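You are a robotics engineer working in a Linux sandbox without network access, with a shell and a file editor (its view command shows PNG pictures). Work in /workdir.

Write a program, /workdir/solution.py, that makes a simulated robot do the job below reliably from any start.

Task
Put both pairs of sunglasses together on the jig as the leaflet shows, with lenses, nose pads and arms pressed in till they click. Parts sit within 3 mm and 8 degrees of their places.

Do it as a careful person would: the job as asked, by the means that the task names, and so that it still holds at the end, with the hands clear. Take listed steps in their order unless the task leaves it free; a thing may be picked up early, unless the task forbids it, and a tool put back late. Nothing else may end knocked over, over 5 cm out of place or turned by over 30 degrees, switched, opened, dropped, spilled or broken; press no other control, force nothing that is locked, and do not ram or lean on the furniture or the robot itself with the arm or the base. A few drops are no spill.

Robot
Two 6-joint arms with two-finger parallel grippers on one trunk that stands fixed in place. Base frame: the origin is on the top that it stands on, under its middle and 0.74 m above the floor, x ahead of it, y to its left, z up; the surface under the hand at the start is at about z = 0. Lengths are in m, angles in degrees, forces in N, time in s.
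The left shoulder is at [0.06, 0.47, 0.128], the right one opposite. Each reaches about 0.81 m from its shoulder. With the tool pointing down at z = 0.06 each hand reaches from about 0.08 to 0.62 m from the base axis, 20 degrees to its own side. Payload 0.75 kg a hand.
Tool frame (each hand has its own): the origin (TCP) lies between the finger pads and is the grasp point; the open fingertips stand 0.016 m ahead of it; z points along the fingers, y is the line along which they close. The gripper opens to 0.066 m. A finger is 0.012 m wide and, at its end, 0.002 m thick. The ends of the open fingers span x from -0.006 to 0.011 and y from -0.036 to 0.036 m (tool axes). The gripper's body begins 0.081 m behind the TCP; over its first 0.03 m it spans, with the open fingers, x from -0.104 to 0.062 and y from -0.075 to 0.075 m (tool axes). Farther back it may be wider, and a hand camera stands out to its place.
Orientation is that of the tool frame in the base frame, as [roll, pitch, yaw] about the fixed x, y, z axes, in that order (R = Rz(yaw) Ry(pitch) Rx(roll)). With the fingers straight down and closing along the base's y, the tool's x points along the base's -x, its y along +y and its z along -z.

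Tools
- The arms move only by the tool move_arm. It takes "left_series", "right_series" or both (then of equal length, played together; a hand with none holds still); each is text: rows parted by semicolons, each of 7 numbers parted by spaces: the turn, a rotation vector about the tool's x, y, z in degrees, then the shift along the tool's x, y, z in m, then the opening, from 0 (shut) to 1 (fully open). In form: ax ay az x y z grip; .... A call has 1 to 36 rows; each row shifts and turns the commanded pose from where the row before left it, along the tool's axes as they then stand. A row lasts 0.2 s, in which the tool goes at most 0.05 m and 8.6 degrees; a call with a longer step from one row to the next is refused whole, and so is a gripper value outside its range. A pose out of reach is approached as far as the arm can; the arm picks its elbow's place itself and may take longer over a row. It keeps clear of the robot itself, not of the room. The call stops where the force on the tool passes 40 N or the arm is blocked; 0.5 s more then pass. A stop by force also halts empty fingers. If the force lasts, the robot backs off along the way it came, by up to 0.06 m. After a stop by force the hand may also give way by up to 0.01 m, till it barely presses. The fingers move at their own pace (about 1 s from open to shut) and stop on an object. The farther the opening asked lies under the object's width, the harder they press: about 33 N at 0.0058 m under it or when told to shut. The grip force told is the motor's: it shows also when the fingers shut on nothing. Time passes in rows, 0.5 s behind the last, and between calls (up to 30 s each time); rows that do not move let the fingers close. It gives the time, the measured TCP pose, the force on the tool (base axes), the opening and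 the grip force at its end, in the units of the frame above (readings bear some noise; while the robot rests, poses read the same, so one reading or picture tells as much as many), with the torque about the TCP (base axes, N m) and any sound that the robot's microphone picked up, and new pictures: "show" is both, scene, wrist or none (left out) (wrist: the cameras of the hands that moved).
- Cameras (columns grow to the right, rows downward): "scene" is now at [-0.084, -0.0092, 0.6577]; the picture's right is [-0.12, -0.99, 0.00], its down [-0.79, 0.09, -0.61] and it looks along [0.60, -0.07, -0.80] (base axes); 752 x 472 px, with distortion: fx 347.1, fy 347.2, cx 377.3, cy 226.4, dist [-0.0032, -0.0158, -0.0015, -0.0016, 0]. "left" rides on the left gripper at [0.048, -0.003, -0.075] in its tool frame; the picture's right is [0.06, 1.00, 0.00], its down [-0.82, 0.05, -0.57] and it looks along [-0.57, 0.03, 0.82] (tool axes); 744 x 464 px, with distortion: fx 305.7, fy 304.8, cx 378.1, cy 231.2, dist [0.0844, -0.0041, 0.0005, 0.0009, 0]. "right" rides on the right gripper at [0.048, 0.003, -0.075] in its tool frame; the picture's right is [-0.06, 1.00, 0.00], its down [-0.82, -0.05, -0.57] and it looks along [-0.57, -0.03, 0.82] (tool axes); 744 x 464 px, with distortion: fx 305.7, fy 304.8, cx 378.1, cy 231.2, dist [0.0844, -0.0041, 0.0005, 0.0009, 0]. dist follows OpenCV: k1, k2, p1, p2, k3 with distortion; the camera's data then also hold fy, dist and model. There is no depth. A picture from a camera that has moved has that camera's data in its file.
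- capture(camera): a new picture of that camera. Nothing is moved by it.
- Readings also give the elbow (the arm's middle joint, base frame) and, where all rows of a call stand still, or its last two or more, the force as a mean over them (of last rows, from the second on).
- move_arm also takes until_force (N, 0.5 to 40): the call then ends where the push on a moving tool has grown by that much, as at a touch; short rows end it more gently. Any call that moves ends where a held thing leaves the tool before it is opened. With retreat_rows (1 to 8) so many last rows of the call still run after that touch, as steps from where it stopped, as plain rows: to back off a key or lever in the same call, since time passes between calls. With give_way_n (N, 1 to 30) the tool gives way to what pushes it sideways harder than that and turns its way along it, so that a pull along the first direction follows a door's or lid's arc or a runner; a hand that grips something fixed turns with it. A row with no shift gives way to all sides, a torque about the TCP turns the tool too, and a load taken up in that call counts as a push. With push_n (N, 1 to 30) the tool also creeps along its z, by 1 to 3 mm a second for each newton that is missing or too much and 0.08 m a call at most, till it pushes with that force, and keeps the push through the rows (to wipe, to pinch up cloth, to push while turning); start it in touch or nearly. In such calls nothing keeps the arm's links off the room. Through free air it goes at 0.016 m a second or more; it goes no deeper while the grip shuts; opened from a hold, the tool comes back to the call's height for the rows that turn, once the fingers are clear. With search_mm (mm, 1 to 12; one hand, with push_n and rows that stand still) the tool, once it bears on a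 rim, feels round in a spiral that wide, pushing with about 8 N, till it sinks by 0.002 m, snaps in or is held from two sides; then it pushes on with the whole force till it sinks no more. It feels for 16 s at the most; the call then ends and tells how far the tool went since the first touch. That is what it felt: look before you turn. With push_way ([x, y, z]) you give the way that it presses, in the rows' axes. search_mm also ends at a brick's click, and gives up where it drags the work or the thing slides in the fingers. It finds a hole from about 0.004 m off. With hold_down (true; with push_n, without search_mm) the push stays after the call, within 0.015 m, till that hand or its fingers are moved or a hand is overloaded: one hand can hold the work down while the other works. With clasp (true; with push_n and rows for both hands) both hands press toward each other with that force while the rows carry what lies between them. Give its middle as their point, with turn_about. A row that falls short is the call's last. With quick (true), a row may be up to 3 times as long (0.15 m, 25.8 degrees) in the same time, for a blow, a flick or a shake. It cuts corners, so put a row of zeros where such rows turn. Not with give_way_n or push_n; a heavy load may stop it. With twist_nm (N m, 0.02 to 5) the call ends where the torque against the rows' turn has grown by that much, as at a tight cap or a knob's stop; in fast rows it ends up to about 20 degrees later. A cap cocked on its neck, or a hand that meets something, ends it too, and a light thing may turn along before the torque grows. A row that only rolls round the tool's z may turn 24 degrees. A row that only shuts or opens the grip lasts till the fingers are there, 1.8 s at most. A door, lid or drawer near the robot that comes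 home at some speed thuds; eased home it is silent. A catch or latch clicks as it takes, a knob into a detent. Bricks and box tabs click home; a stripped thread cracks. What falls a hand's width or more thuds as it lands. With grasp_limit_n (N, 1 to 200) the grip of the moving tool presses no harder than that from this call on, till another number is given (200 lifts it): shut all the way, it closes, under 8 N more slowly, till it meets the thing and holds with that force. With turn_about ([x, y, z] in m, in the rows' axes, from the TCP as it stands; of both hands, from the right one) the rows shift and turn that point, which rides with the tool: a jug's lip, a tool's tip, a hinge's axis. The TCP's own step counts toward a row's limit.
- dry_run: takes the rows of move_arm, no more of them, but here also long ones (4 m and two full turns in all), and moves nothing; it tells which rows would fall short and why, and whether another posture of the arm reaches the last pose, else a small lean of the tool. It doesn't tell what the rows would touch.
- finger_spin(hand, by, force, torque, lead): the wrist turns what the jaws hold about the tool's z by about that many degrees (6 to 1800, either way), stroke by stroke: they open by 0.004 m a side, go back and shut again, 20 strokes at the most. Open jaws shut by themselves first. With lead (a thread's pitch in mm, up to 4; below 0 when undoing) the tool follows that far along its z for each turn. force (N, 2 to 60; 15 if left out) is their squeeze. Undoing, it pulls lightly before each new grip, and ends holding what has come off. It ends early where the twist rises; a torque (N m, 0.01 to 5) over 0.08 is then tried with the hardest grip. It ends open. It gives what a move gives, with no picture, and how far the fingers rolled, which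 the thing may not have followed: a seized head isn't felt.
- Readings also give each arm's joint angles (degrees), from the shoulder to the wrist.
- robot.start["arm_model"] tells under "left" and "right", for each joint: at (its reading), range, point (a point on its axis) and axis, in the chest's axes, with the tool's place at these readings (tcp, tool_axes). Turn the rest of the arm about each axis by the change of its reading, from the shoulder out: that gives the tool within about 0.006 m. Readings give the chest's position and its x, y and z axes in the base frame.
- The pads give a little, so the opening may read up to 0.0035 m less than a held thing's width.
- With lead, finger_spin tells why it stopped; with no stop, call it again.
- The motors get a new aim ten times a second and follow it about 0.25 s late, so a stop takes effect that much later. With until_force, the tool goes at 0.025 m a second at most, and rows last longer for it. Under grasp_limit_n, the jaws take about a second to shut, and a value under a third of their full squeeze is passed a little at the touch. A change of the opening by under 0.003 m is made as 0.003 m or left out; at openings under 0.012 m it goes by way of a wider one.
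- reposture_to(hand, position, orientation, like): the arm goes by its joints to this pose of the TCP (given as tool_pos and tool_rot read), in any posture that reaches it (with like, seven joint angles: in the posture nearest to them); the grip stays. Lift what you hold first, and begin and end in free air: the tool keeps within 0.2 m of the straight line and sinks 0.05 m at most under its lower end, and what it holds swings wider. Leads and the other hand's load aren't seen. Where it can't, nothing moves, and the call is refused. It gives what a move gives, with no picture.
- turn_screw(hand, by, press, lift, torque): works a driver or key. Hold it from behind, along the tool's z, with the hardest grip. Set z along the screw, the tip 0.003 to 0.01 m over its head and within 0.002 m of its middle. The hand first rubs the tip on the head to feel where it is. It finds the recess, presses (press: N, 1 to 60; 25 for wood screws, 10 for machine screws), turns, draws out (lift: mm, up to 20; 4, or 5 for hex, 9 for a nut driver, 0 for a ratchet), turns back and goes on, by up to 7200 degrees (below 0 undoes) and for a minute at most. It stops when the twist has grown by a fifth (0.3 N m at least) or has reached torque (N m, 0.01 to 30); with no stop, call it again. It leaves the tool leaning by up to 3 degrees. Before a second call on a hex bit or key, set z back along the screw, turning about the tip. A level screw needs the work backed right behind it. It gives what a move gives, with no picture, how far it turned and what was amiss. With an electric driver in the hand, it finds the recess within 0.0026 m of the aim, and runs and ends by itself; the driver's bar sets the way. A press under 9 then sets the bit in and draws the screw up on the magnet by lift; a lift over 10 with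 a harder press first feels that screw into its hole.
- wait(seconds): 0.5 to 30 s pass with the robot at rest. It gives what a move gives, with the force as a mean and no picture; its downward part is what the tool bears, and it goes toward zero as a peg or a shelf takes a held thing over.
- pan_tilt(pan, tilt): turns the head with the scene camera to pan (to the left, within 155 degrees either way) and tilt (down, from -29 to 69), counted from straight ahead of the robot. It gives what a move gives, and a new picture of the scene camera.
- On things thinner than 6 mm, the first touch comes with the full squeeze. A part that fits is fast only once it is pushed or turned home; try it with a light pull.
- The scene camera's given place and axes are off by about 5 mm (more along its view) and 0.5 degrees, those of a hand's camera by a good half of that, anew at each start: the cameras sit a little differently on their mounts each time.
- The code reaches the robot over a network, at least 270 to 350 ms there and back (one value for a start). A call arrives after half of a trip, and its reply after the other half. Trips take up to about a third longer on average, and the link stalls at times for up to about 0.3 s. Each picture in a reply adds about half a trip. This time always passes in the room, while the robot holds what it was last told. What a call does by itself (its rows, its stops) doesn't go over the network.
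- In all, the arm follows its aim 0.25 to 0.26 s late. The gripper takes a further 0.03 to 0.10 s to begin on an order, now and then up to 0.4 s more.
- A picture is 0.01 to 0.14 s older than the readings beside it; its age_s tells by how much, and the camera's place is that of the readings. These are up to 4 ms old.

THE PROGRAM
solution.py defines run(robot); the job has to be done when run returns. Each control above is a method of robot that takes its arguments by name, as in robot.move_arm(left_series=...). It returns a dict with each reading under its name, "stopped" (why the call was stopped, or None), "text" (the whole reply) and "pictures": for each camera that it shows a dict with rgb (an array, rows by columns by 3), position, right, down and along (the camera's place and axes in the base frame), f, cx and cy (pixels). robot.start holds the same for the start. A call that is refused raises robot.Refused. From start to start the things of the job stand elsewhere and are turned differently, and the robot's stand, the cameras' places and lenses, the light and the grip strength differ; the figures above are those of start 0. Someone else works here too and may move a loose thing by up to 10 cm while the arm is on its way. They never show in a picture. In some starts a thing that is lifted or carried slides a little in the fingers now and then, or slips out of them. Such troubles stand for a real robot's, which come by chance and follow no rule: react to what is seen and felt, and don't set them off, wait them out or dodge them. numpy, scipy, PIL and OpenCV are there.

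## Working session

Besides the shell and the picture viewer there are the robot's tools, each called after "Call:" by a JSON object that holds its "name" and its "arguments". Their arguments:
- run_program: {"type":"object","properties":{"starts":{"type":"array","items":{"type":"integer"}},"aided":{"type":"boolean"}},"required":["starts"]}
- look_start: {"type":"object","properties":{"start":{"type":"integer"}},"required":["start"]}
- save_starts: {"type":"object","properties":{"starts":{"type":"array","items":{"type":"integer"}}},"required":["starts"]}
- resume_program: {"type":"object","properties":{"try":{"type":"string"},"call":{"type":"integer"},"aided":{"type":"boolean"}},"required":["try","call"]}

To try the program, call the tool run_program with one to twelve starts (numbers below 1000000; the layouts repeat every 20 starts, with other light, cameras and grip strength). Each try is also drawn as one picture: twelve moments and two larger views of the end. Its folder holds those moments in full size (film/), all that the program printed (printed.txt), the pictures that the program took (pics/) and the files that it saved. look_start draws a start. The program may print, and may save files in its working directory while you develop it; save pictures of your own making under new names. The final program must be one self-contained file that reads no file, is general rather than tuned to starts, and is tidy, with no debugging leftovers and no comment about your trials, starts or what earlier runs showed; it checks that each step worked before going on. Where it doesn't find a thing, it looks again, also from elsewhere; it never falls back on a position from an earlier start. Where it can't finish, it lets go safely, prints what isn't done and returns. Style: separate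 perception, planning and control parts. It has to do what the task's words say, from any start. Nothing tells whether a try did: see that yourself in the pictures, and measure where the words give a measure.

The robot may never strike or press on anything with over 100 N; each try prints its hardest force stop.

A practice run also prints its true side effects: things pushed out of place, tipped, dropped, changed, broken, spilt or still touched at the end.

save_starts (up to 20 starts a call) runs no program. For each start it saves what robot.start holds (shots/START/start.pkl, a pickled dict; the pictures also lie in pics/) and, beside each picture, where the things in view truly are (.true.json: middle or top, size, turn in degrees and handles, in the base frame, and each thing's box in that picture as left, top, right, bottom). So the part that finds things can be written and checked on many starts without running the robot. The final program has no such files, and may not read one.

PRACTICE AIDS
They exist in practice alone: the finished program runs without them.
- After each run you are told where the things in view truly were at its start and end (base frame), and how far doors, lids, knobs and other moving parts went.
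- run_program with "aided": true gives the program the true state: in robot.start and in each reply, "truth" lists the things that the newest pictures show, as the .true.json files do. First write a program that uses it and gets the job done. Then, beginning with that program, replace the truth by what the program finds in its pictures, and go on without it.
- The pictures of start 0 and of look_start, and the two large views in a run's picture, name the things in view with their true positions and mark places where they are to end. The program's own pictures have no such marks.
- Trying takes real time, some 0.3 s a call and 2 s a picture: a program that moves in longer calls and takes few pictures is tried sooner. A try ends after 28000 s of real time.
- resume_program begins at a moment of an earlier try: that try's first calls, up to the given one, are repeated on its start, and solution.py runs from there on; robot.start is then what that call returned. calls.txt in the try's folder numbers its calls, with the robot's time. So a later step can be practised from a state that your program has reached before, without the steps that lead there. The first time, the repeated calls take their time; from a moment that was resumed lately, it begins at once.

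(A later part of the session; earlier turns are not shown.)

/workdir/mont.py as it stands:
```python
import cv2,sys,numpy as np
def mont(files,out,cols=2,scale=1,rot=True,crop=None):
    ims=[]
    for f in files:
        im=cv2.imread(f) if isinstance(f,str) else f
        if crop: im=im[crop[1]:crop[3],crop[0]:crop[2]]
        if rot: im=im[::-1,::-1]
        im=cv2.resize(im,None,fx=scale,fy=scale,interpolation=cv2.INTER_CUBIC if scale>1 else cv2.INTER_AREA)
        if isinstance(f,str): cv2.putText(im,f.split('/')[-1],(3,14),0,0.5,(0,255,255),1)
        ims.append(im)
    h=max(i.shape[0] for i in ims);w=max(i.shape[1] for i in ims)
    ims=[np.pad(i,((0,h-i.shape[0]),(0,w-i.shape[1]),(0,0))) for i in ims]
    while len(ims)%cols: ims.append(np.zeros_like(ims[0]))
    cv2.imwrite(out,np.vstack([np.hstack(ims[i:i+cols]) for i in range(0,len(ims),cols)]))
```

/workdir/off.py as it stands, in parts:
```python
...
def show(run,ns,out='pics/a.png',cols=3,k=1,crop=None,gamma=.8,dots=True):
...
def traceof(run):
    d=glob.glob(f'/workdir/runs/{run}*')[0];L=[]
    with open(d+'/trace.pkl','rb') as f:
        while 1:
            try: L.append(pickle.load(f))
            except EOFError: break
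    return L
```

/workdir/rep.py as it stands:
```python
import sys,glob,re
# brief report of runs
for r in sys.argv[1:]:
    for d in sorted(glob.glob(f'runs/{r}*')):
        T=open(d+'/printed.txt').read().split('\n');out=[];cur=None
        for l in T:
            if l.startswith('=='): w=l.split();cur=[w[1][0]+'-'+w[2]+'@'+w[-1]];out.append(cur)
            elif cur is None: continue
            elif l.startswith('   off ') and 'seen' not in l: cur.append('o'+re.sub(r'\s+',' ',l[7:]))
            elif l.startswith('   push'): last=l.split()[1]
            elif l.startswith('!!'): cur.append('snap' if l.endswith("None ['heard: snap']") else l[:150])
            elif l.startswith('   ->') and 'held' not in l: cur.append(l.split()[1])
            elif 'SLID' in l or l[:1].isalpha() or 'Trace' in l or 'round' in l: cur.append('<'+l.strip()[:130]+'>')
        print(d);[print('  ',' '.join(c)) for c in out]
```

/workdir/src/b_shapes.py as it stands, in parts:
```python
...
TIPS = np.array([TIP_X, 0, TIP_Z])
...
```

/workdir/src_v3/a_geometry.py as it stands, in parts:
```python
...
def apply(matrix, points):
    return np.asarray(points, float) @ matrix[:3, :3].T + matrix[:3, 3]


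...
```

Call:
{"name": "run_program", "arguments": {"starts": [2,4,6,8], "aided": true}}

```text
start 2: the program ran to its end; ended at 1341 s after 580 calls; force stops 0; side effects: none; picture: runs/034_start2/film.png
truly, at the start (base frame, m): tortoiseshell sunglasses front middle [0.277, 0.3, 0.026], turned -93.0 degrees; coral sunglasses front middle [0.244, -0.307, 0.026], turned -97.0 degrees; green lens middle [0.343, 0.346, 0.023], turned -93.0 degrees; green lens middle [0.337, 0.246, 0.023], turned -93.0 degrees; orange nose pad middle [0.339, 0.296, 0.025], turned -93.0 degrees; tortoiseshell sunglasses arm middle [0.386, 0.328, 0.08], turned -93.0 degrees; tortoiseshell sunglasses arm middle [0.382, 0.258, 0.08], turned -93.0 degrees; blue lens middle [0.313, -0.266, 0.023], turned -97.0 degrees; blue lens middle [0.3, -0.365, 0.023], turned -97.0 degrees; white nose pad middle [0.306, -0.315, 0.025], turned -97.0 degrees; coral sunglasses arm middle [0.355, -0.286, 0.08], turned -97.0 degrees; coral sunglasses arm middle [0.346, -0.356, 0.08], turned -97.0 degrees; sunglasses jig middle [0.35, 0.0, 0.018], turned -90.0 degrees; leaflet middle [0.559, 0.036, 0.133], turned -90.0 degrees; tortoiseshell parts board middle [0.332, 0.297, 0.022], turned -93.0 degrees; coral parts board middle [0.299, -0.314, 0.022], turned -97.0 degrees
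truly, at the end (base frame, m): tortoiseshell sunglasses front middle [0.35, 0.086, 0.036], turned -89.0 degrees; coral sunglasses front middle [0.35, -0.086, 0.036], turned -90.0 degrees; green lens middle [0.349, 0.119, 0.034], turned 77.0 degrees; green lens middle [0.351, 0.052, 0.034], turned 104.0 degrees; orange nose pad middle [0.355, 0.086, 0.041], turned -90.0 degrees; tortoiseshell sunglasses arm middle [0.35, 0.151, 0.103], turned -89.0 degrees; tortoiseshell sunglasses arm middle [0.353, 0.02, 0.103], turned -89.0 degrees; blue lens middle [0.35, -0.053, 0.034], turned 78.0 degrees; blue lens middle [0.321, -0.403, 0.023], turned -95.0 degrees; white nose pad middle [0.319, -0.348, 0.025], turned -89.0 degrees; coral sunglasses arm middle [0.366, -0.315, 0.079], turned -94.0 degrees; coral sunglasses arm middle [0.361, -0.385, 0.08], turned -94.0 degrees; coral parts board middle [0.312, -0.347, 0.022], turned -94.0 degrees; tortoiseshell parts board middle [0.326, 0.302, 0.022], turned -92.0 degrees; succulent middle [0.65, 0.5, 0.053], turned -75.0 degrees
30306230200633 [ 317.7  -345.21   -2.     -0.84   -0.86   -3.15]
  111 jig    0.71 539 [-2.83  4.52  0.15  2.57 -2.42  3.33]
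  112 board  0.70 512 [ 1.59  3.28  3.14  0.21 -2.3   2.7 ]
   plan [  13.43    1.   -105.    120.  ]
   way 4 24
  113 board  0.60 186 [ -4.41 -13.46  -2.68  -1.16   5.81   0.22]
coral lens: the board is not where it was
   round 0.7608584568216659 [349.62   4.85   2.57  -0.71   0.2    0.18] 0.7938689217758985 [ 317.73 -345.26   -2.09   -0.85   -0.84   -3.16]
  114 jig    0.72 546 [-3.11  4.76  0.25  2.36 -2.16  3.29]
  115 board  0.73 526 [ 1.71  3.25  3.21  0.23 -2.33  2.75]
   plan [  13.43    1.   -105.    120.  ]
   way 4 24
  116 board  0.48 164 [ -4.31 -12.66  -0.25   0.96   2.27   1.75]
coral lens: the board is not where it was
   round 0.7659683188553909 [349.64   4.85   2.51  -0.71   0.22   0.17] 0.7877507919746568 [ 317.58 -345.13   -1.84   -0.84   -0.87   -3.12]
  117 jig    0.71 531 [-2.96  4.5   0.23  2.51 -2.34  3.33]
  118 board  0.74 539 [ 1.96  3.18  3.01  0.18 -2.3   2.65]
   plan [  13.43    1.   -105.    120.  ]
   way 4 24
  119 board  0.54 168 [ -1.6  -13.51  -3.14  -1.14  -1.93   0.24]
coral lens: the board is not where it was
   round 0.7644353602452734 [349.62   4.83   2.55  -0.72   0.22   0.17] 0.7970401691331924 [ 317.69 -345.23   -2.01   -0.85   -0.85   -3.15]
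  120 jig    0.72 541 [-3.1   4.58  0.2   2.58 -2.36  3.39]
  121 board  0.72 523 [ 1.87  3.49  3.06  0.29 -2.34  2.73]
   plan [  13.43    1.   -105.    120.  ]
   way 4 24
  122 board  0.54 172 [ -2.22 -13.6   -3.08  -1.21  -1.92   0.32]
coral lens: the board is not where it was
   round 0.7506387327542157 [349.7    4.86   2.39  -0.72   0.23   0.19] 0.7983104540654699 [ 317.72 -345.23   -2.03   -0.85   -0.85   -3.16]
  123 jig    0.71 536 [-3.19  4.66  0.49  2.48 -2.22  3.33]
  124 board  0.70 510 [ 1.59  3.42  3.16  0.28 -2.27  2.71]
   plan [  13.43    1.   -105.    120.  ]
   way 4 24
  125 board  0.51 164 [ -1.12 -13.17  -2.75  -0.51  -2.42   0.14]
coral lens: the board is not where it was
   round 0.763023493360572 [349.7    4.87   2.41  -0.7    0.19   0.2 ] 0.7877507919746568 [ 317.61 -345.15   -1.86   -0.85   -0.88   -3.12]
  126 jig    0.71 553 [-2.85  4.47  0.21  2.5  -2.38  3.27]
  127 board  0.74 533 [ 1.72  3.2   2.93  0.21 -2.23  2.7 ]
   plan [  13.43    1.   -105.    120.  ]
   way 4 24
  128 board  0.48 164 [ -5.2  -12.99   0.29   2.1   -1.82   4.4 ]
coral lens: the board is not where it was
Not done: the lens could not be fitted

start 4: the program ran to its end; ended at 1007 s after 431 calls; force stops 0; side effects: none; picture: runs/034_start4/film.png
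truly, at the start (base frame, m): tortoiseshell sunglasses front middle [0.104, 0.225, 0.026], turned -89.0 degrees; coral sunglasses front middle [0.258, -0.427, 0.026], turned -86.0 degrees; green lens middle [0.166, 0.276, 0.023], turned -89.0 degrees; green lens middle [0.167, 0.176, 0.023], turned -89.0 degrees; orange nose pad middle [0.166, 0.226, 0.025], turned -89.0 degrees; tortoiseshell sunglasses arm middle [0.21, 0.261, 0.08], turned -89.0 degrees; tortoiseshell sunglasses arm middle [0.211, 0.191, 0.08], turned -89.0 degrees; blue lens middle [0.317, -0.373, 0.023], turned -86.0 degrees; blue lens middle [0.325, -0.472, 0.023], turned -86.0 degrees; white nose pad middle [0.32, -0.422, 0.025], turned -86.0 degrees; coral sunglasses arm middle [0.362, -0.384, 0.08], turned -86.0 degrees; coral sunglasses arm middle [0.367, -0.454, 0.08], turned -86.0 degrees; leaflet middle [0.469, -0.03, 0.133], turned -78.0 degrees; sunglasses jig middle [0.2, -0.1, 0.018], turned -90.0 degrees; tortoiseshell parts board middle [0.159, 0.226, 0.022], turned -89.0 degrees; coral parts board middle [0.313, -0.423, 0.022], turned -86.0 degrees
truly, at the end (base frame, m): tortoiseshell sunglasses front middle [0.187, -0.016, 0.036], turned -84.0 degrees; coral sunglasses front middle [0.258, -0.427, 0.026], turned -86.0 degrees; green lens middle [0.133, 0.018, 0.011], turned -157.0 degrees; green lens middle [0.191, -0.049, 0.036], turned 114.0 degrees; orange nose pad middle [0.166, 0.226, 0.025], turned -89.0 degrees; tortoiseshell sunglasses arm middle [0.21, 0.261, 0.08], turned -89.0 degrees; tortoiseshell sunglasses arm middle [0.211, 0.191, 0.08], turned -89.0 degrees; blue lens middle [0.317, -0.373, 0.023], turned -86.0 degrees; blue lens middle [0.325, -0.472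, 0.023], turned -86.0 degrees; white nose pad middle [0.32, -0.422, 0.025], turned -86.0 degrees; coral sunglasses arm middle [0.362, -0.384, 0.08], turned -86.0 degrees; coral sunglasses arm middle [0.367, -0.454, 0.08], turned -86.0 degrees; coral parts board middle [0.313, -0.423, 0.022], turned -86.0 degrees; succulent middle [0.5, 0.4, 0.053], turned -75.0 degrees; tortoiseshell parts board middle [0.159, 0.226, 0.022], turned -89.0 degrees; camera middle [0.51, -0.57, 0.044], turned -75.0 degrees
5300784655 [205.61 -98.21   1.16  -0.06  -0.99   1.13] 0.7544416243654822 [ 322.67 -422.36    0.77   -0.32   -1.1     4.73]
   61 jig    0.44 267 [  3.68 -16.12  -6.48  -2.91  -1.59  -2.5 ]
coral front: the jig is not where it was
   round 0.5649520488230165 [205.62 -98.19   1.2   -0.07  -0.98   1.12] 0.7639593908629442 [ 322.64 -422.32    0.83   -0.3    -1.08    4.74]
   62 jig    0.48 272 [  1.38 -15.02  -1.9   -0.72  -1.    -1.6 ]
coral front: the jig is not where it was
   round 0.5684394071490846 [205.67 -98.2    1.15  -0.06  -1.     1.1 ] 0.7620558375634517 [ 322.54 -422.24    0.96   -0.28   -1.08    4.75]
   63 jig    0.56 344 [  3.37 -15.49  -4.75  -2.02  -0.25  -2.73]
coral front: the jig is not where it was
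   round 0.5588491717523976 [205.69 -98.24   1.12  -0.04  -1.     1.12] 0.756979695431472 [ 322.62 -422.3     0.86   -0.31   -1.08    4.72]
   64 jig    0.47 301 [  2.57 -15.74  -6.73  -2.67  -3.69   0.84]
coral front: the jig is not where it was
   round 0.5592334494773519 [205.67 -98.21   1.12  -0.06  -1.     1.1 ] 0.7576142131979695 [ 322.59 -422.3     0.89   -0.29   -1.09    4.74]
   65 jig    0.48 280 [  2.22 -15.59  -3.87  -1.73  -0.98  -2.16]
coral front: the jig is not where it was
   round 0.5609756097560976 [205.68 -98.23   1.15  -0.04  -1.03   1.1 ] 0.7607868020304569 [ 322.62 -422.3     0.87   -0.28   -1.09    4.75]
   66 jig    0.51 294 [  3.36 -15.78  -4.19  -2.1   -9.81   1.24]
coral front: the jig is not where it was
   round 0.5588491717523976 [205.67 -98.23   1.14  -0.04  -1.01   1.12] 0.7595177664974619 [ 322.64 -422.35    0.83   -0.3    -1.09    4.72]
   67 jig    0.44 268 [  2.77 -16.1   -6.38  -2.49  -4.27   0.84]
coral front: the jig is not where it was
   round 0.5579773321708805 [205.61 -98.21   1.21  -0.05  -0.99   1.12] 0.7519035532994924 [ 322.66 -422.37    0.78   -0.29   -1.08    4.72]
   68 jig    0.48 274 [  0.78 -14.78  -0.74  -0.26  -0.36  -1.54]
coral front: the jig is not where it was
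   round 0.568815331010453 [205.66 -98.2    1.19  -0.06  -1.02   1.11] 0.7652284263959391 [ 322.53 -422.24    0.99   -0.3    -1.1     4.76]
   69 jig    0.51 324 [  2.79 -15.34  -4.58  -1.19   0.54  -1.87]
coral front: the jig is not where it was
   round 0.5663176265270506 [205.67 -98.27   1.13   0.    -1.01   1.13] 0.756979695431472 [ 322.61 -422.31    0.87   -0.3    -1.09    4.75]
   70 jig    0.46 299 [  2.25 -15.46  -2.9   -0.4    0.58  -1.39]
coral front: the jig is not where it was
Not done: the front could not be fitted

start 6: the program crashed; ended at 294 s after 137 calls; force stops 0; side effects: none; picture: runs/034_start6/film.png
truly, at the start (base frame, m): tortoiseshell sunglasses front middle [0.31, 0.257, 0.026], turned -98.0 degrees; coral sunglasses front middle [0.321, -0.46, 0.026], turned -66.0 degrees; green lens middle [0.38, 0.297, 0.023], turned -98.0 degrees; green lens middle [0.365, 0.198, 0.023], turned -98.0 degrees; orange nose pad middle [0.372, 0.248, 0.025], turned -98.0 degrees; tortoiseshell sunglasses arm middle [0.421, 0.276, 0.08], turned -98.0 degrees; tortoiseshell sunglasses arm middle [0.411, 0.206, 0.08], turned -98.0 degrees; blue lens middle [0.358, -0.389, 0.023], turned -66.0 degrees; blue lens middle [0.399, -0.48, 0.023], turned -66.0 degrees; white nose pad middle [0.378, -0.434, 0.025], turned -66.0 degrees; coral sunglasses arm middle [0.405, -0.384, 0.08], turned -66.0 degrees; coral sunglasses arm middle [0.433, -0.448, 0.08], turned -66.0 degrees; tortoiseshell parts board middle [0.365, 0.249, 0.022], turned -98.0 degrees; sunglasses jig middle [0.35, -0.1, 0.018], turned -90.0 degrees; succulent middle [0.65, 0.4, 0.053], turned -75.0 degrees; leaflet middle [0.635, 0.019, 0.133], turned -84.0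 degrees
truly, at the end (base frame, m): tortoiseshell sunglasses front middle [0.351, -0.017, 0.036], turned -90.0 degrees; coral sunglasses front middle [0.321, -0.46, 0.026], turned -66.0 degrees; green lens middle [0.351, -0.051, 0.036], turned 104.0 degrees; orange nose pad middle [0.372, 0.248, 0.025], turned -98.0 degrees; tortoiseshell sunglasses arm middle [0.421, 0.276, 0.08], turned -98.0 degrees; tortoiseshell sunglasses arm middle [0.411, 0.206, 0.08], turned -98.0 degrees; blue lens middle [0.358, -0.389, 0.023], turned -66.0 degrees; blue lens middle [0.399, -0.48, 0.023], turned -66.0 degrees; white nose pad middle [0.378, -0.434, 0.025], turned -66.0 degrees; coral sunglasses arm middle [0.405, -0.384, 0.08], turned -66.0 degrees; coral sunglasses arm middle [0.433, -0.448, 0.08], turned -66.0 degrees; sunglasses jig middle [0.351, -0.101, 0.018], turned -90.0 degrees; coral parts board middle [0.371, -0.438, 0.022], turned -66.0 degrees; leaflet middle [0.635, 0.019, 0.133], turned -84.0 degrees; tortoiseshell parts board middle [0.365, 0.249, 0.022], turned -98.0 degrees
e "solution.py", line 1045, in see_laid
    raise Trouble(f"the {kind.name} is not at its place")
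<run_path>.Trouble: the lens is not at its place

During handling of the above exception, another exception occurred:

Traceback (most recent call last):
  File "solution.py", line 1308, in run
    fitter.build()
    ~~~~~~~~~~~~^^
  File "solution.py", line 1279, in build
    self.fit(part)
    ~~~~~~~~^^^^^^
  File "solution.py", line 1272, in fit
    self.recover(); note('gone', self.picture(), part.kind.shape, Fit(pose()), pose(), self.hand); self.hand.grip = 66; self.travel(parking(self.hand)); p = scene_picture(self.hand.robot); note('scene', p, part.kind.shape, Fit(pose()), pose(), self.hand)  #dev
    ~~~~~~~~~~~~^^
  File "solution.py", line 1247, in recover
    hand.move(shift(z=40) @ hand.pose if part.state == "held" else backed(hand.pose, 50), pace=10)
    ~~~~~~~~~^^^^^^^^^^^^^^^^^^^^^^^^^^^^^^^^^^^^^^^^^^^^^^^^^^^^^^^^^^^^^^^^^^^^^^^^^^^^^^^^^^^^^
  File "solution.py", line 653, in move
    self.glide(*[moved(goal, sag) for goal in goals], **options)
    ~~~~~~~~~~^^^^^^^^^^^^^^^^^^^^^^^^^^^^^^^^^^^^^^^^^^^^^^^^^^
  File "solution.py", line 648, in glide
    self.send(path + path[-1:] * hold)
    ~~~~~~~~~^^^^^^^^^^^^^^^^^^^^^^^^^
  File "solution.py", line 638, in send
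    raise Trouble(self.reply["stopped"] or "a pose is out of reach")
<run_path>.Trouble: a pose is out of reach

During handling of the above exception, another exception occurred:

Traceback (most recent call last):
  File "solution.py", line 1311, in run
    fitter.recover()
    ~~~~~~~~~~~~~~^^
  File "solution.py", line 1247, in recover
    hand.move(shift(z=40) @ hand.pose if part.state == "held" else backed(hand.pose, 50), pace=10)
    ~~~~~~~~~^^^^^^^^^^^^^^^^^^^^^^^^^^^^^^^^^^^^^^^^^^^^^^^^^^^^^^^^^^^^^^^^^^^^^^^^^^^^^^^^^^^^^
  File "solution.py", line 653, in move
    self.glide(*[moved(goal, sag) for goal in goals], **options)
    ~~~~~~~~~~^^^^^^^^^^^^^^^^^^^^^^^^^^^^^^^^^^^^^^^^^^^^^^^^^^
  File "solution.py", line 648, in glide
    self.send(path + path[-1:] * hold)
    ~~~~~~~~~^^^^^^^^^^^^^^^^^^^^^^^^^
  File "solution.py", line 638, in send
    raise Trouble(self.reply["stopped"] or "a pose is out of reach")
<run_path>.Trouble: a pose is out of reach

start 8: the program ran to its end; ended at 1071 s after 558 calls; force stops 0; side effects: none; picture: runs/034_start8/film.png
truly, at the start (base frame, m): tortoiseshell sunglasses front middle [0.34, 0.211, 0.026], turned -52.0 degrees; coral sunglasses front middle [0.208, -0.409, 0.026], turned -97.0 degrees; green lens middle [0.359, 0.289, 0.023], turned -52.0 degrees; green lens middle [0.421, 0.211, 0.023], turned -52.0 degrees; orange nose pad middle [0.389, 0.25, 0.025], turned -52.0 degrees; tortoiseshell sunglasses arm middle [0.403, 0.305, 0.08], turned -52.0 degrees; tortoiseshell sunglasses arm middle [0.446, 0.25, 0.08], turned -52.0 degrees; blue lens middle [0.277, -0.367, 0.023], turned -97.0 degrees; blue lens middle [0.264, -0.466, 0.023], turned -97.0 degrees; white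 nose pad middle [0.27, -0.417, 0.025], turned -97.0 degrees; coral sunglasses arm middle [0.319, -0.387, 0.08], turned -97.0 degrees; coral sunglasses arm middle [0.31, -0.457, 0.08], turned -97.0 degrees; sunglasses jig middle [0.35, -0.1, 0.018], turned -90.0 degrees; tortoiseshell parts board middle [0.384, 0.245, 0.022], turned -52.0 degrees; leaflet middle [0.543, -0.132, 0.133], turned -91.0 degrees; coral parts board middle [0.263, -0.416, 0.022], turned -97.0 degrees
truly, at the end (base frame, m): tortoiseshell sunglasses front middle [0.35, -0.014, 0.036], turned -90.0 degrees; coral sunglasses front middle [0.208, -0.409, 0.026], turned -97.0 degrees; green lens middle [0.35, 0.019, 0.034], turned 58.0 degrees; green lens middle [0.35, -0.048, 0.034], turned 101.0 degrees; orange nose pad middle [0.355, -0.014, 0.041], turned -90.0 degrees; tortoiseshell sunglasses arm middle [0.351, 0.051, 0.103], turned -90.0 degrees; tortoiseshell sunglasses arm middle [0.351, -0.08, 0.103], turned -89.0 degrees; blue lens middle [0.277, -0.367, 0.023], turned -97.0 degrees; blue lens middle [0.264, -0.466, 0.023], turned -97.0 degrees; white nose pad middle [0.27, -0.417, 0.025], turned -97.0 degrees; coral sunglasses arm middle [0.319, -0.387, 0.08], turned -97.0 degrees; coral sunglasses arm middle [0.31, -0.457, 0.08], turned -97.0 degrees; coral parts board middle [0.263, -0.416, 0.022], turned -97.0 degrees; tortoiseshell parts board middle [0.376, 0.252, 0.022], turned -50.0 degrees; sunglasses jig middle [0.35, -0.1, 0.018], turned -90.0 degrees; succulent middle [0.65, 0.4, 0.053], turned -75.0 degrees
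 0.0 degrees)"]
coral front: a pose is out of reach
   plan [19.2  0.   0.   0. ]
   95 board  0.67 425 [ 0.98  3.29 -8.15  1.17 -1.09  0.89]
   95 part   0.74 271 [-0.26 -0.01 -0.08 -0.06  0.24  0.06]
   96 board  0.49 319 [  7.94 -16.22 -17.27   0.14  -3.5    0.11]
coral front: the board is not where it was
   round 0.8147459727385378 [355.79 -90.3    8.11   0.45  -0.29  -0.16] 0.7605279698302954 [ 269.17 -408.24    0.89    0.37   -1.54   -7.08]
   97 jig    0.72 554 [-21.09   0.2   -1.73   3.07   3.11   2.23]
   98 board  0.91 901 [-16.73  11.96  -2.21   3.37   2.33   2.83]
   plan [19.2  0.   0.   0. ]
   99 board  0.89 603 [ 5.51 -6.67  1.75  0.1   0.11 -1.45]
   99 part   0.87 339 [ 0.03 -0.04 -0.2  -0.16 -0.03 -0.  ]
  100 board  0.88 559 [ 1.63 -4.9   0.51 -0.34 -0.27 -0.73]
  100 part   0.88 366 [-0.01 -0.07 -0.15 -0.09 -0.06 -0.02]
!! 1019.1 None ["right hand out of reach, approached as far as the arm can: row 3 (row 3: the arm would meet the robot's body; short by 0.005 m and 0.0 degrees)"]
coral front: a pose is out of reach
   plan [19.2  0.   0.   0. ]
  101 board  0.92 553 [-1.37  4.91  0.23  0.33  0.02  0.65]
  101 part   0.92 313 [ 0.03 -0.01 -0.17 -0.15 -0.05 -0.03]
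  102 board  0.88 571 [ 1.49 -5.06 -0.23 -0.38  0.03 -0.66]
  102 part   0.88 367 [-0.   -0.04 -0.1  -0.07 -0.05 -0.02]
!! 1032.9 None ["right hand out of reach, approached as far as the arm can: row 3 (row 3: the arm would meet the robot's body; short by 0.004 m and 0.0 degrees)"]
coral front: a pose is out of reach
   plan [19.2  0.   0.   0. ]
  103 board  0.92 564 [-1.24  4.87  0.22  0.4   0.    0.66]
  103 part   0.93 326 [ 0.01 -0.03 -0.19 -0.16 -0.03 -0.04]
  104 board  0.88 569 [ 0.9  -5.03 -0.1  -0.41 -0.04 -0.68]
  104 part   0.89 371 [-0.01 -0.06 -0.17 -0.12 -0.08 -0.04]
!! 1046.9 None ["right hand out of reach, approached as far as the arm can: row 3 (row 3: the arm would meet the robot's body; short by 0.006 m and 0.0 degrees)"]
coral front: a pose is out of reach
   plan [19.2  0.   0.   0. ]
  105 board  0.92 568 [-1.21  5.08  0.35  0.43  0.08  0.71]
  105 part   0.90 309 [ 0.02 -0.02 -0.17 -0.15 -0.1  -0.03]
  106 board  0.89 573 [ 1.18 -4.73 -0.3  -0.39 -0.11 -0.71]
  106 part   0.91 375 [-0.01 -0.05 -0.13 -0.1  -0.08 -0.04]
!! 1061.2 None ["right hand out of reach, approached as far as the arm can: row 3 (row 3: the arm would meet the robot's body; short by 0.006 m and 0.0 degrees)"]
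coral front: a pose is out of reach
Not done: the front could not be fitted
```

```bash
cd /workdir && python rep.py 034 | cut -c1-900
```

```text
runs/034_start2
   t-front@4.4 laid mounted
   t-lens@93.1 <SLID 0.8709677419354839 54 0.9838709677419355 61 [ 0.11  0.11 -0.51 -1.44 -1.72 -0.  ]> laid snap mounted
   t-lens@195.8 laid snap mounted
   t-nose@297.6 o[0.44 0.72 0.96] snap mounted
   t-arm@381.9 o[ 0.25 -0.66 6.34] o[0.86 0.9 1.69] snap mounted
   t-arm@465.4 o[0.06 1.1 0.96] snap mounted
   c-front@9.9 laid mounted
   c-lens@650.4 laid snap mounted
   c-lens@749.1 <coral lens: the board is not where it was> <round 0.7650663942798774 [349.51   4.85   2.63  -0.7    0.22   0.2 ] 0.7959830866807611 [ 317.66 -345.21   -2.     -0.86   -0.85  > <coral lens: the board is not where it was> <round 0.7530674846625767 [349.63   4.85   2.51  -0.73   0.23   0.17] 0.7930306230200633 [ 317.65 -345.19   -1.94   -0.85   -0.87  > <coral lens: the board is not where it was> <round 0.7593254982115483 [349.51   4.81   2.66  -0.73   0.24   0.17] 0.7888067581837381 [ 317.66 -345.22   -1.97   -0.87   -0.88  > <coral lens: the board is not where it was> <round 0.7567705671946857 [349.49   4.81   2.72  -0.73   0.23   0.17] 0.8067581837381204 [ 317.68 -345.19   -1.96   -0.81   -0.85  > <coral lens: the board is not where it was> <round 0.7594484167517875 [349.64   4.87   2.47  -0.71   0.2    0.18] 0.791974656810982 [ 317.63 -345.17   -1.91   -0.82   -0.83   >
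runs/034_start4
   t-front@4.7 laid mounted
   t-lens@112.3 laid loose <tortoiseshell lens: the lens is not where it was>
   t-lens@224.8 <tortoiseshell lens: the jig is not where it was> <round 0.5841325196163906 [206.35 -98.2    1.03  -0.07  -1.04   0.7 ] 0.8956043956043956 [163.94 228.14  -1.97  -0.1   -1.42   1.04> !! 294.4 stopped in row 18 (left hand): the held thing left the tool; the commanded pose is now the measured one [] <tortoiseshell lens: stopped in row 18 (left hand): the held thing left the tool; the commanded pose is now the measured one> <tortoiseshell lens: the jig is not where it was>
   t-nose@315.9 <tortoiseshell nose pad: the jig is not where it was> <round 0.5594405594405595 [205.21 -98.27   1.35   0.02  -0.98   1.35] 0.8983516483516484 [163.97 228.15  -2.    -0.1   -1.42   1.02> <tortoiseshell nose pad: the jig is not where it was> <round 0.5610820244328097 [205.65 -98.25   1.19  -0.03  -1.02   1.13] 0.8914835164835165 [163.98 228.16  -2.01  -0.08  -1.43   1.05> <tortoiseshell nose pad: the jig is not where it was> <round 0.5670731707317073 [205.67 -98.23   1.21  -0.05  -1.04   1.1 ] 0.8956043956043956 [163.96 228.17  -2.01  -0.08  -1.42   1.04> <tortoiseshell nose pad: the jig is not where it was> <round 0.5553618134263295 [205.66 -98.25   1.14  -0.05  -1.01   1.11] 0.8914835164835165 [163.97 228.17  -2.01  -0.09  -1.43   1.04> <tortoiseshell nose pad: the jig is not where it was> <round 0.5675675675675675 [205.65 -98.25   1.18  -0.04  -1.01   1.12] 0.8914835164
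   c-front@10.0 <coral front: the jig is not where it was> <round 0.5576923076923077 [205.25 -98.23   1.33   0.02  -0.98   1.35] 0.7601522842639594 [ 322.58 -422.32    0.9    -0.29   -1.08  > <coral front: the jig is not where it was> <round 0.5532286212914486 [205.57 -98.22   1.25  -0.02  -0.99   1.15] 0.7633248730964467 [ 322.59 -422.28    0.9    -0.29   -1.1   > <coral front: the jig is not where it was> <round 0.5645724258289704 [205.66 -98.22   1.15  -0.04  -1.02   1.12] 0.7595177664974619 [ 322.57 -422.26    0.91   -0.27   -1.08  > <coral front: the jig is not where it was> <round 0.5632083696599826 [205.64 -98.24   1.17  -0.03  -0.99   1.12] 0.7626903553299492 [ 322.53 -422.23    1.     -0.29   -1.1   > <coral front: the jig is not where it was> <round 0.5644599303135889 [205.65 -98.23   1.18  -0.04  -1.01   1.12] 0.7587301587301587 [ 322.63 -422.32    0.83   -0.29   -1.11  > <cor
runs/034_start6
   t-front@4.2 <SLID 0.5242718446601942 216 0.8987654320987655 364 [ 0.03 -0.1   1.87 -3.25 -0.16  0.01]> laid mounted
   t-lens@154.2 <SLID 0.8064516129032258 50 0.9032258064516129 56 [ 0.16 -0.02 -0.03  0.9  -0.19 -0.  ]> laid laid <tortoiseshell lens: the lens is not at its place> !! 288.3 None ['left hand out of reach, approached as far as the arm can: row 3 (row 3: the arm is stretched; short by 0.01 m and 0.0 degrees)'] <Not done: a pose is out of reach> !! 293.7 None ['left hand out of reach, approached as far as the arm can: row 8 (row 8: the arm is stretched; short by 0.01 m and 0.0 degrees)'] <Traceback (most recent call last):> <During handling of the above exception, another exception occurred:> <Traceback (most recent call last):> <During handling of the above exception, another exception occurred:> <Traceback (most recent call last):>
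runs/034_start8
   t-front@7.8 laid mounted
   t-lens@125.0 laid snap mounted
   t-lens@218.1 laid snap mounted
   t-nose@322.3 <SLID 0.8085106382978723 38 0.8958333333333334 43 [ 0.62  0.15  1.28 -0.01 -7.27  0.09]> o[-0.66 0.54 1.78] snap mounted
   t-arm@443.5 o[0.34 0.23 6.43] o[0.1 0.02 2.85] snap mounted
   t-arm@658.6 o[0.17 1.19 5.96] o[ 0.95 -1.71 7.57] o[-1.14 1.36 1.25] snap mounted
   c-front@13.1 !! 803.5 None ["right hand out of reach, approached as far as the arm can: row 1 (row 1: the arm would meet the robot's body; short by 0.005 m and 1.0 <coral front: a pose is out of reach> !! 817.5 None ["right hand out of reach, approached as far as the arm can: row 3 (row 3: the arm would meet the robot's body; short by 0.006 m and 0.0 <coral front: a pose is out of reach> !! 831.4 None ["right hand out of reach, approached as far as the arm can: row 3 (row 3: the arm would meet the robot's body; short by 0.006 m and 0.0 <coral front: a pose is out of reach> !! 845.2 None ["right hand out of reach, approached as far as the arm can: row 3 (row 3: the arm would meet the robot's body; short by 0.006 m and 0.0 <coral front: a pose is out of reach> !! 859.1 None ["right hand out of reach, approached as far as the arm can: row 3 (row 3: the arm would meet the robot's body; sh
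```

```bash
cd /workdir && sed -i 's/cur.append(.<.+l.strip()\[:130\]+.>.)/cur.append("<"+l.strip()[:60]+">")/; s/print(.  .,. ..join(c)) for c in out/print("  "," ".join(c)[:420]) for c in out/' rep.py; awk '/== tortoiseshell lens/{c++} c>=1' runs/034_start4/printed.txt | head -52 | cut -c1-130
```

```text
== tortoiseshell lens [  0.  -33.5   2.5] 112.3
   plan [  13.63    1.   -105.     90.  ]
   12 board  0.98 191 [10.85  5.77  1.24  0.29 -0.18  0.9 ]
   12 part   1.00  80 [ 0.03  0.05 -0.08  0.02  0.   -0.81]
   13 board  0.89 195 [-2.91  0.37 -0.39  0.31  0.1  -0.45]
   13 part   1.00  80 [-0.01  0.05 -0.09  0.05  0.05 -0.32]
   settle 1 2s [ 0.09 -0.8 ] 1.33 [-0.37  0.43  0.19] [-0.16  0.26]
   14 board  0.87 153 [-1.29 -0.94 -0.37 -0.22  0.23 -0.15]
   14 part   0.95  76 [-0.05  0.04 -0.18  0.09  0.08 -0.04]
   settle 4 10s [ 0.27 -0.42] 0.09 [-0.5   0.17 -0.3 ] [-0.02  0.14]
   grip 44.1 [ 0.15 -0.33  0.01  0.08  0.54 -0.28] [-0.12 -0.38 -0.04  0.18 -0.1   0.09]
   15 held   0.97  60 [-0.14  0.12  0.15 -0.7   0.26  0.  ]
   -> held 144.6
   16 held   0.95  59 [ 0.18  0.04  0.06  0.28 -0.71 -0.  ]
   16 jig    0.80 266 [ 3.24  1.7  -1.43  0.25 -0.47  0.07]
   16 front  0.85 178 [ 0.05  0.    0.03 -0.   -0.05 -0.01]
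   17 held   0.95  59 [ 0.16  0.01 -0.09  1.03 -0.78  0.  ]
   17 jig    0.84 338 [-2.4  -0.79  0.47 -0.03 -0.06 -0.25]
   17 front  0.90 247 [ 0.02 -0.   -0.01  0.05 -0.07 -0.01]
   settle 2 7s [-0.69 -0.2 ] 0.78 [-0.56  0.49 -0.02] [-0.17  0.03]
   18 jig    0.61 272 [-1.49  0.66  0.83 -0.73 -0.01 -0.29]
   18 front  0.60 194 [ 0.01  0.08 -0.02 -0.   -0.05 -0.  ]
   miss [-1.86  1.11] 0.72
   settle 1 2s [-0.4   0.16] 0.37 [-0.06  0.06  0.12] [-0.16 -0.04]
   19 jig    0.59 258 [-0.54  0.58 -0.73  0.09 -0.46 -0.18]
   19 front  0.62 197 [-0.03  0.04  0.03  0.07 -0.01 -0.06]
   miss [-1.04  0.49] 1.17
   settle 5 14s [-0.05  0.29] 1.27 [ 0.26 -0.67 -0.05] [-0.34 -0.11]
   20 jig    0.60 264 [ 0.26 -0.12  0.12 -0.    0.62  0.54]
   20 front  0.64 202 [-0.21  0.06 -0.04  0.1  -0.02 -0.19]
   miss [-0.14  0.1 ] 1.25
   -> laid 188.8
   21 jig    0.70 358 [ 0.62 -1.41 -0.37  0.71 -1.2  -0.24]
   21 front  0.79 257 [-0.03 -0.   -0.    0.05  0.08  0.  ]
   21 placed 0.94  75 [ 0.89  2.04  2.67  0.36 -0.19  0.46]
   -> loose 190.1
   plan [ 18.7   0.  -90.   75. ]
   22 loose  0.95  76 [ 4.87  0.41  2.05  0.17 -1.59 -4.56]
   23 loose  0.94  75 [-1.83 -0.93  0.19  0.28  0.41 -1.81]
   settle 3 7s [2.37 2.1 ] 1.39 [0.34 0.32 0.49] [-0.6   0.24]
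   24 loose  0.45  35 [-4.86 -4.45  2.02 -0.26 -0.14  0.44]
tortoiseshell lens: the lens is not where it was
   25 gone   0.00   0 [0. 0. 0. 0. 0. 0.]
   way 4 24
   26 scene  0.00   0 [0. 0. 0. 0. 0. 0.]
== tortoiseshell lens [ 0.  33.5  2.5] 224.8
   plan [ 13.63   1.   105.   -90.  ]
   27 board  0.94 247 [-7.08  7.2  -7.27  1.41 -0.56  0.79]
   27 part   1.00  80 [-0.04 -0.03 -0.03 -0.   -0.    0.04]
   28 board  0.95 163 [-4.57 -3.86  1.8  -0.46  0.18 -0.69]
   28 part   1.00  80 [ 0.01 -0.02 -0.09 -0.03  0.02  0.27]
   settle 1 2s [ 0.91 -0.58] -0.02 [ 0.1  -0.14  0.47] [-0.53  0.02]
```

```bash
cd /workdir && awk '/== tortoiseshell lens/{c++} c>=1' runs/034_start6/printed.txt | head -58 | cut -c1-130
```

```text
== tortoiseshell lens [  0.  -33.5   2.5] 154.2
   plan [  13.63    1.   -105.     90.  ]
   13 board  0.89 208 [ 5.95  3.28  1.28 -0.09 -0.33  0.53]
   13 part   1.00  80 [ 0.06 -0.    0.11  0.   -0.   -0.34]
   14 board  0.87 209 [-0.94 -0.15 -0.19  0.31  0.16 -0.39]
   14 part   1.00  80 [ 0.03  0.13  0.13 -0.01  0.04 -0.25]
   settle 3 7s [ 1.15 -1.16] 0.95 [-0.56 -0.18  0.27] [-0.3   0.31]
   15 board  0.94 181 [-0.94 -1.16 -0.09 -0.05  0.08 -0.04]
   15 part   0.97  78 [-0.02  0.14 -0.    0.    0.09 -0.02]
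   settle 5 19s [-0.41 -0.07] 0.48 [-0.43 -0.01  0.3 ] [-0.18  0.28]
   grip 44.2 [ 0.27  0.42 -0.27  0.13  0.38  0.34] [-0.04 -0.09 -0.01  0.1   0.1   0.  ]
   16 held   0.97  60 [ 0.    0.1   0.07 -0.59 -0.76  0.  ]
   -> held 198.7
   17 held   0.97  61 [0.16 0.01 0.17 0.41 0.3  0.  ]
   17 jig    0.86 290 [ 0.91  0.72 -0.42 -0.07 -0.78 -0.31]
   17 front  0.90 190 [-0.01  0.04  0.04  0.01  0.02 -0.01]
   SLID 0.8064516129032258 50 0.9032258064516129 56 [ 0.16 -0.02 -0.03  0.9  -0.19 -0.  ]
   18 held   0.90  56 [-0.  0.  0. -0. -0. -0.]
   18 jig    0.82 336 [-1.15 -0.37  0.76 -0.11  0.05 -0.12]
   18 front  0.84 242 [-0.05  0.01  0.07 -0.    0.11 -0.03]
   settle 4 12s [0.12 1.18] 0.55 [-0.03  0.64  0.35] [-0.58  0.53]
   19 jig    0.79 345 [-0.91 -1.01  0.01  0.16 -0.33 -0.08]
   19 front  0.85 271 [-0.08 -0.    0.05  0.    0.3  -0.01]
   miss [-0.89  0.09] 0.49
   settle 3 12s [ 0.05 -0.29] 1.09 [0.13 0.49 0.2 ] [-0.58  0.33]
   20 jig    0.76 330 [-0.01  0.22 -0.36  0.08  0.14 -0.04]
   20 front  0.82 258 [-0.11 -0.    0.1  -0.    0.46 -0.04]
   miss [ 0.17 -0.05] 1.31
   -> laid 243.6
   21 jig    0.72 383 [ 0.18  0.03  0.21 -0.06 -0.06 -0.07]
   21 front  0.82 287 [-0.07  0.    0.09  0.02  0.53 -0.01]
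   21 placed 1.00  80 [ 0.12 -0.16  1.95  0.55  0.2   0.  ]
   settle 7 13s [-0.68  2.1 ] 10.54 [0.61 0.79 0.24] [-1.75  0.65]
   sink [12.53 19.35 25.4 ]
   push 4 [ 13.95 -24.85  14.14] [ 3.91 -7.25 -1.42]
   push 8 [ 11.62 -21.25  11.85] [-0.97  2.42  0.8 ]
   push 12 [ 14.46 -25.88   8.21] [-1.53  2.86  2.81]
   push 16 [ 14.9  -26.42   8.02] [ 0.4  -0.18 12.26]
   push 20 [ 14.9  -26.42   8.02] [-0.56  1.65 11.1 ]
   push 24 [ 14.87 -26.32   8.01] [-0.54  1.65 15.23]
   push 28 [ 14.84 -26.22   7.91] [-2.37  3.74 18.65]
   push 32 [ 15.04 -26.48   7.99] [-4.69  9.16 23.33]
   -> laid 282.3
   22 jig    0.86 141 [ 3.53 -0.34 -1.01  0.57  1.75  0.74]
   22 front  0.91  41 [ 0.2  -0.15  0.07  0.01  0.52  0.23]
   22 placed 0.00   0 [ 0. -0.  1.  0.  0. -0.]
tortoiseshell lens: the lens is not at its place
!! 288.3 None ['left hand out of reach, approached as far as the arm can: row 3 (row 3: the arm is stretched; short by 0.01 m and 
Not done: a pose is out of reach
!! 293.7 None ['left hand out of reach, approached as far as the arm can: row 8 (row 8: the arm is stretched; short by 0.01 m and 
Traceback (most recent call last):
  File "solution.py", line 1266, in fit
    last = steps[part.state]()
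  File "solution.py", line 1228, in finish
    part, off = self.part, self.see_laid()
                           ~~~~~~~~~~~~~^^
  File "solution.py", line 1045, in see_laid
    raise Trouble(f"the {kind.name} is not at its place")
```

```bash
cd /workdir && python - <<'E'
exec(open('off.py').read())
show('034_start4',[17,18,20,21,23,24],cols=3,k=.9)
E
python - <<'E'
exec(open('/workdir/off.py').read())
os.chdir('/workdir')
np.set_printoptions(precision=2,suppress=True,linewidth=190)
T=traceof('034_start6')
for t in T:
    if 243<t['t']<272: print(t['t'],t['joints'],t['lead'],t['strain'],t['force'],apply(t['pose'],TIPS),t['rest'][1:3])
E
```

```text
243.6 [ 59.5  42.4   0.   57.7   3.7  68.7 145.2] [-0.16 -1.75  0.16  0.19  0.01  0.03] [-0.27 -1.55 -0.29] [ 2.6 -5.8 -2.5] [344.58 -43.17  47.2 ] [-0.58  0.33]
244.8 [ 59.5  42.3   0.   57.7   3.7  68.8 145.2] [-0.16 -1.73  0.22  0.19 -0.07  0.03] [-0.14 -1.46 -0.26] [ 2.78 -5.42 -2.32] [344.68 -43.17  47.7 ] [-0.58  0.33]
247.3 [ 59.5  42.3   0.   57.2   3.4  69.4 145.2] [-0.11 -1.63  0.63  0.38 -0.69  0.09] [-0.03 -1.03 -0.59] [-0.25  0.28 -2.74] [345.5  -42.43  50.58] [-0.58  0.33]
248.8 [ 61.7  61.5   0.   21.   -3.1  97.  148.2] [ 0.07 -2.26  4.32  0.32 -2.39  0.27] [-0.22  0.29 -0.01] [-4.3  6.9 -1.1] [349.99 -48.98  43.03] [-0.58  0.33]
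250.4 [ 62.   61.6   0.   22.   -3.3  93.9 148.3] [ 0.08 -2.45  2.36  0.47 -1.23  0.29] [-0.04 -0.92 -0.35] [ 2.4  -4.72 -1.06] [352.36 -57.04  37.26] [-0.58  0.33]
252.1 [ 62.   61.6   0.   21.1  -3.3  96.1 148.3] [-0.01 -2.69  3.54  0.5  -2.1   0.32] [ 0.04 -0.52 -0.3 ] [-0.8   1.69 -1.63] [350.03 -52.76  41.98] [-0.82  0.65]
253.8 [ 62.   61.6   0.   18.9  -3.4  96.5 148.3] [-0.   -2.98  5.58  0.56 -3.21  0.3 ] [-0.16  0.23  0.11] [-0.32 -0.23  0.55] [352.45 -57.05  53.1 ] [-1.16  0.65]
255.4 [ 62.   60.9   0.   22.3  -3.4  93.1 148.3] [ 0.01 -3.17  3.04  0.54 -1.56  0.22] [-0.02 -1.39 -0.47] [ 5.2  -9.91 -0.85] [354.14 -59.92  43.65] [-1.67  0.65]
257.1 [ 62.   60.9   0.   19.2  -3.4  96.4 148.3] [-0.01 -3.27  6.02  0.6  -3.04  0.26] [-0.02 -0.09 -0.02] [ 0.78 -1.58  0.23] [352.73 -57.16  58.53] [-1.7   0.65]
258.8 [ 62.   60.8   0.   21.4  -3.4  94.2 148.3] [ 0.   -3.48  4.35  0.51 -2.61  0.17] [-0.01 -1.34 -0.5 ] [ 4.37 -8.25 -1.05] [353.42 -58.99  48.14] [-1.75  0.65]
260.4 [ 62.   60.2   0.   23.1  -3.4  93.2 148.3] [-0.01 -2.71  2.28  0.55 -1.13  0.17] [ 0.04 -1.42 -0.4 ] [  6.67 -12.34  -0.22] [353.11 -58.26  45.43] [-1.75  0.65]
262.0 [ 62.   61.6   0.   20.2  -3.2  96.7 148.3] [ 0.   -2.5   5.24  0.4  -3.1   0.21] [0.02 0.5  0.13] [-3.39  6.48 -0.47] [349.63 -53.01  46.39] [-1.63  0.65]
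263.7 [ 62.1  62.9   0.   16.5  -3.4  96.2 148.4] [-0.08 -3.29  6.68  0.57 -3.72  0.19] [0.17 0.69 0.29] [-2.28  5.15  0.32] [354.75 -63.01  53.21] [-1.75  0.65]
265.3 [ 62.1  63.2   0.   14.9  -3.4  93.6 148.7] [-0.01 -1.18  2.14  0.57 -1.08 -0.12] [0.16 0.74 0.34] [-1.8   4.21  0.64] [361.04 -74.9   59.26] [-1.75  0.65]
266.9 [ 62.1  62.8   0.   18.6  -3.4  91.  148.6] [-0.03 -1.35 -0.81  0.62  0.53 -0.04] [ 0.03 -1.36 -0.57] [ 3.91 -7.25 -1.42] [360.85 -75.15  44.69] [-1.75  0.65]
268.7 [ 62.1  64.3   0.   15.8  -3.4  93.6 148.6] [ 0.01 -2.49  4.94  0.61 -2.64  0.03] [0.12 0.58 0.27] [-0.97  2.42  0.8 ] [358.77 -71.42  42.36] [-1.75  0.65]
270.4 [ 62.1  65.2   0.   14.8  -3.4  92.5 148.3] [ 0.02 -0.46  1.34  0.66 -1.    0.3 ] [-0.01  1.48  0.71] [-1.53  2.86  2.81] [361.61 -76.1   38.77] [-1.75  0.65]
```

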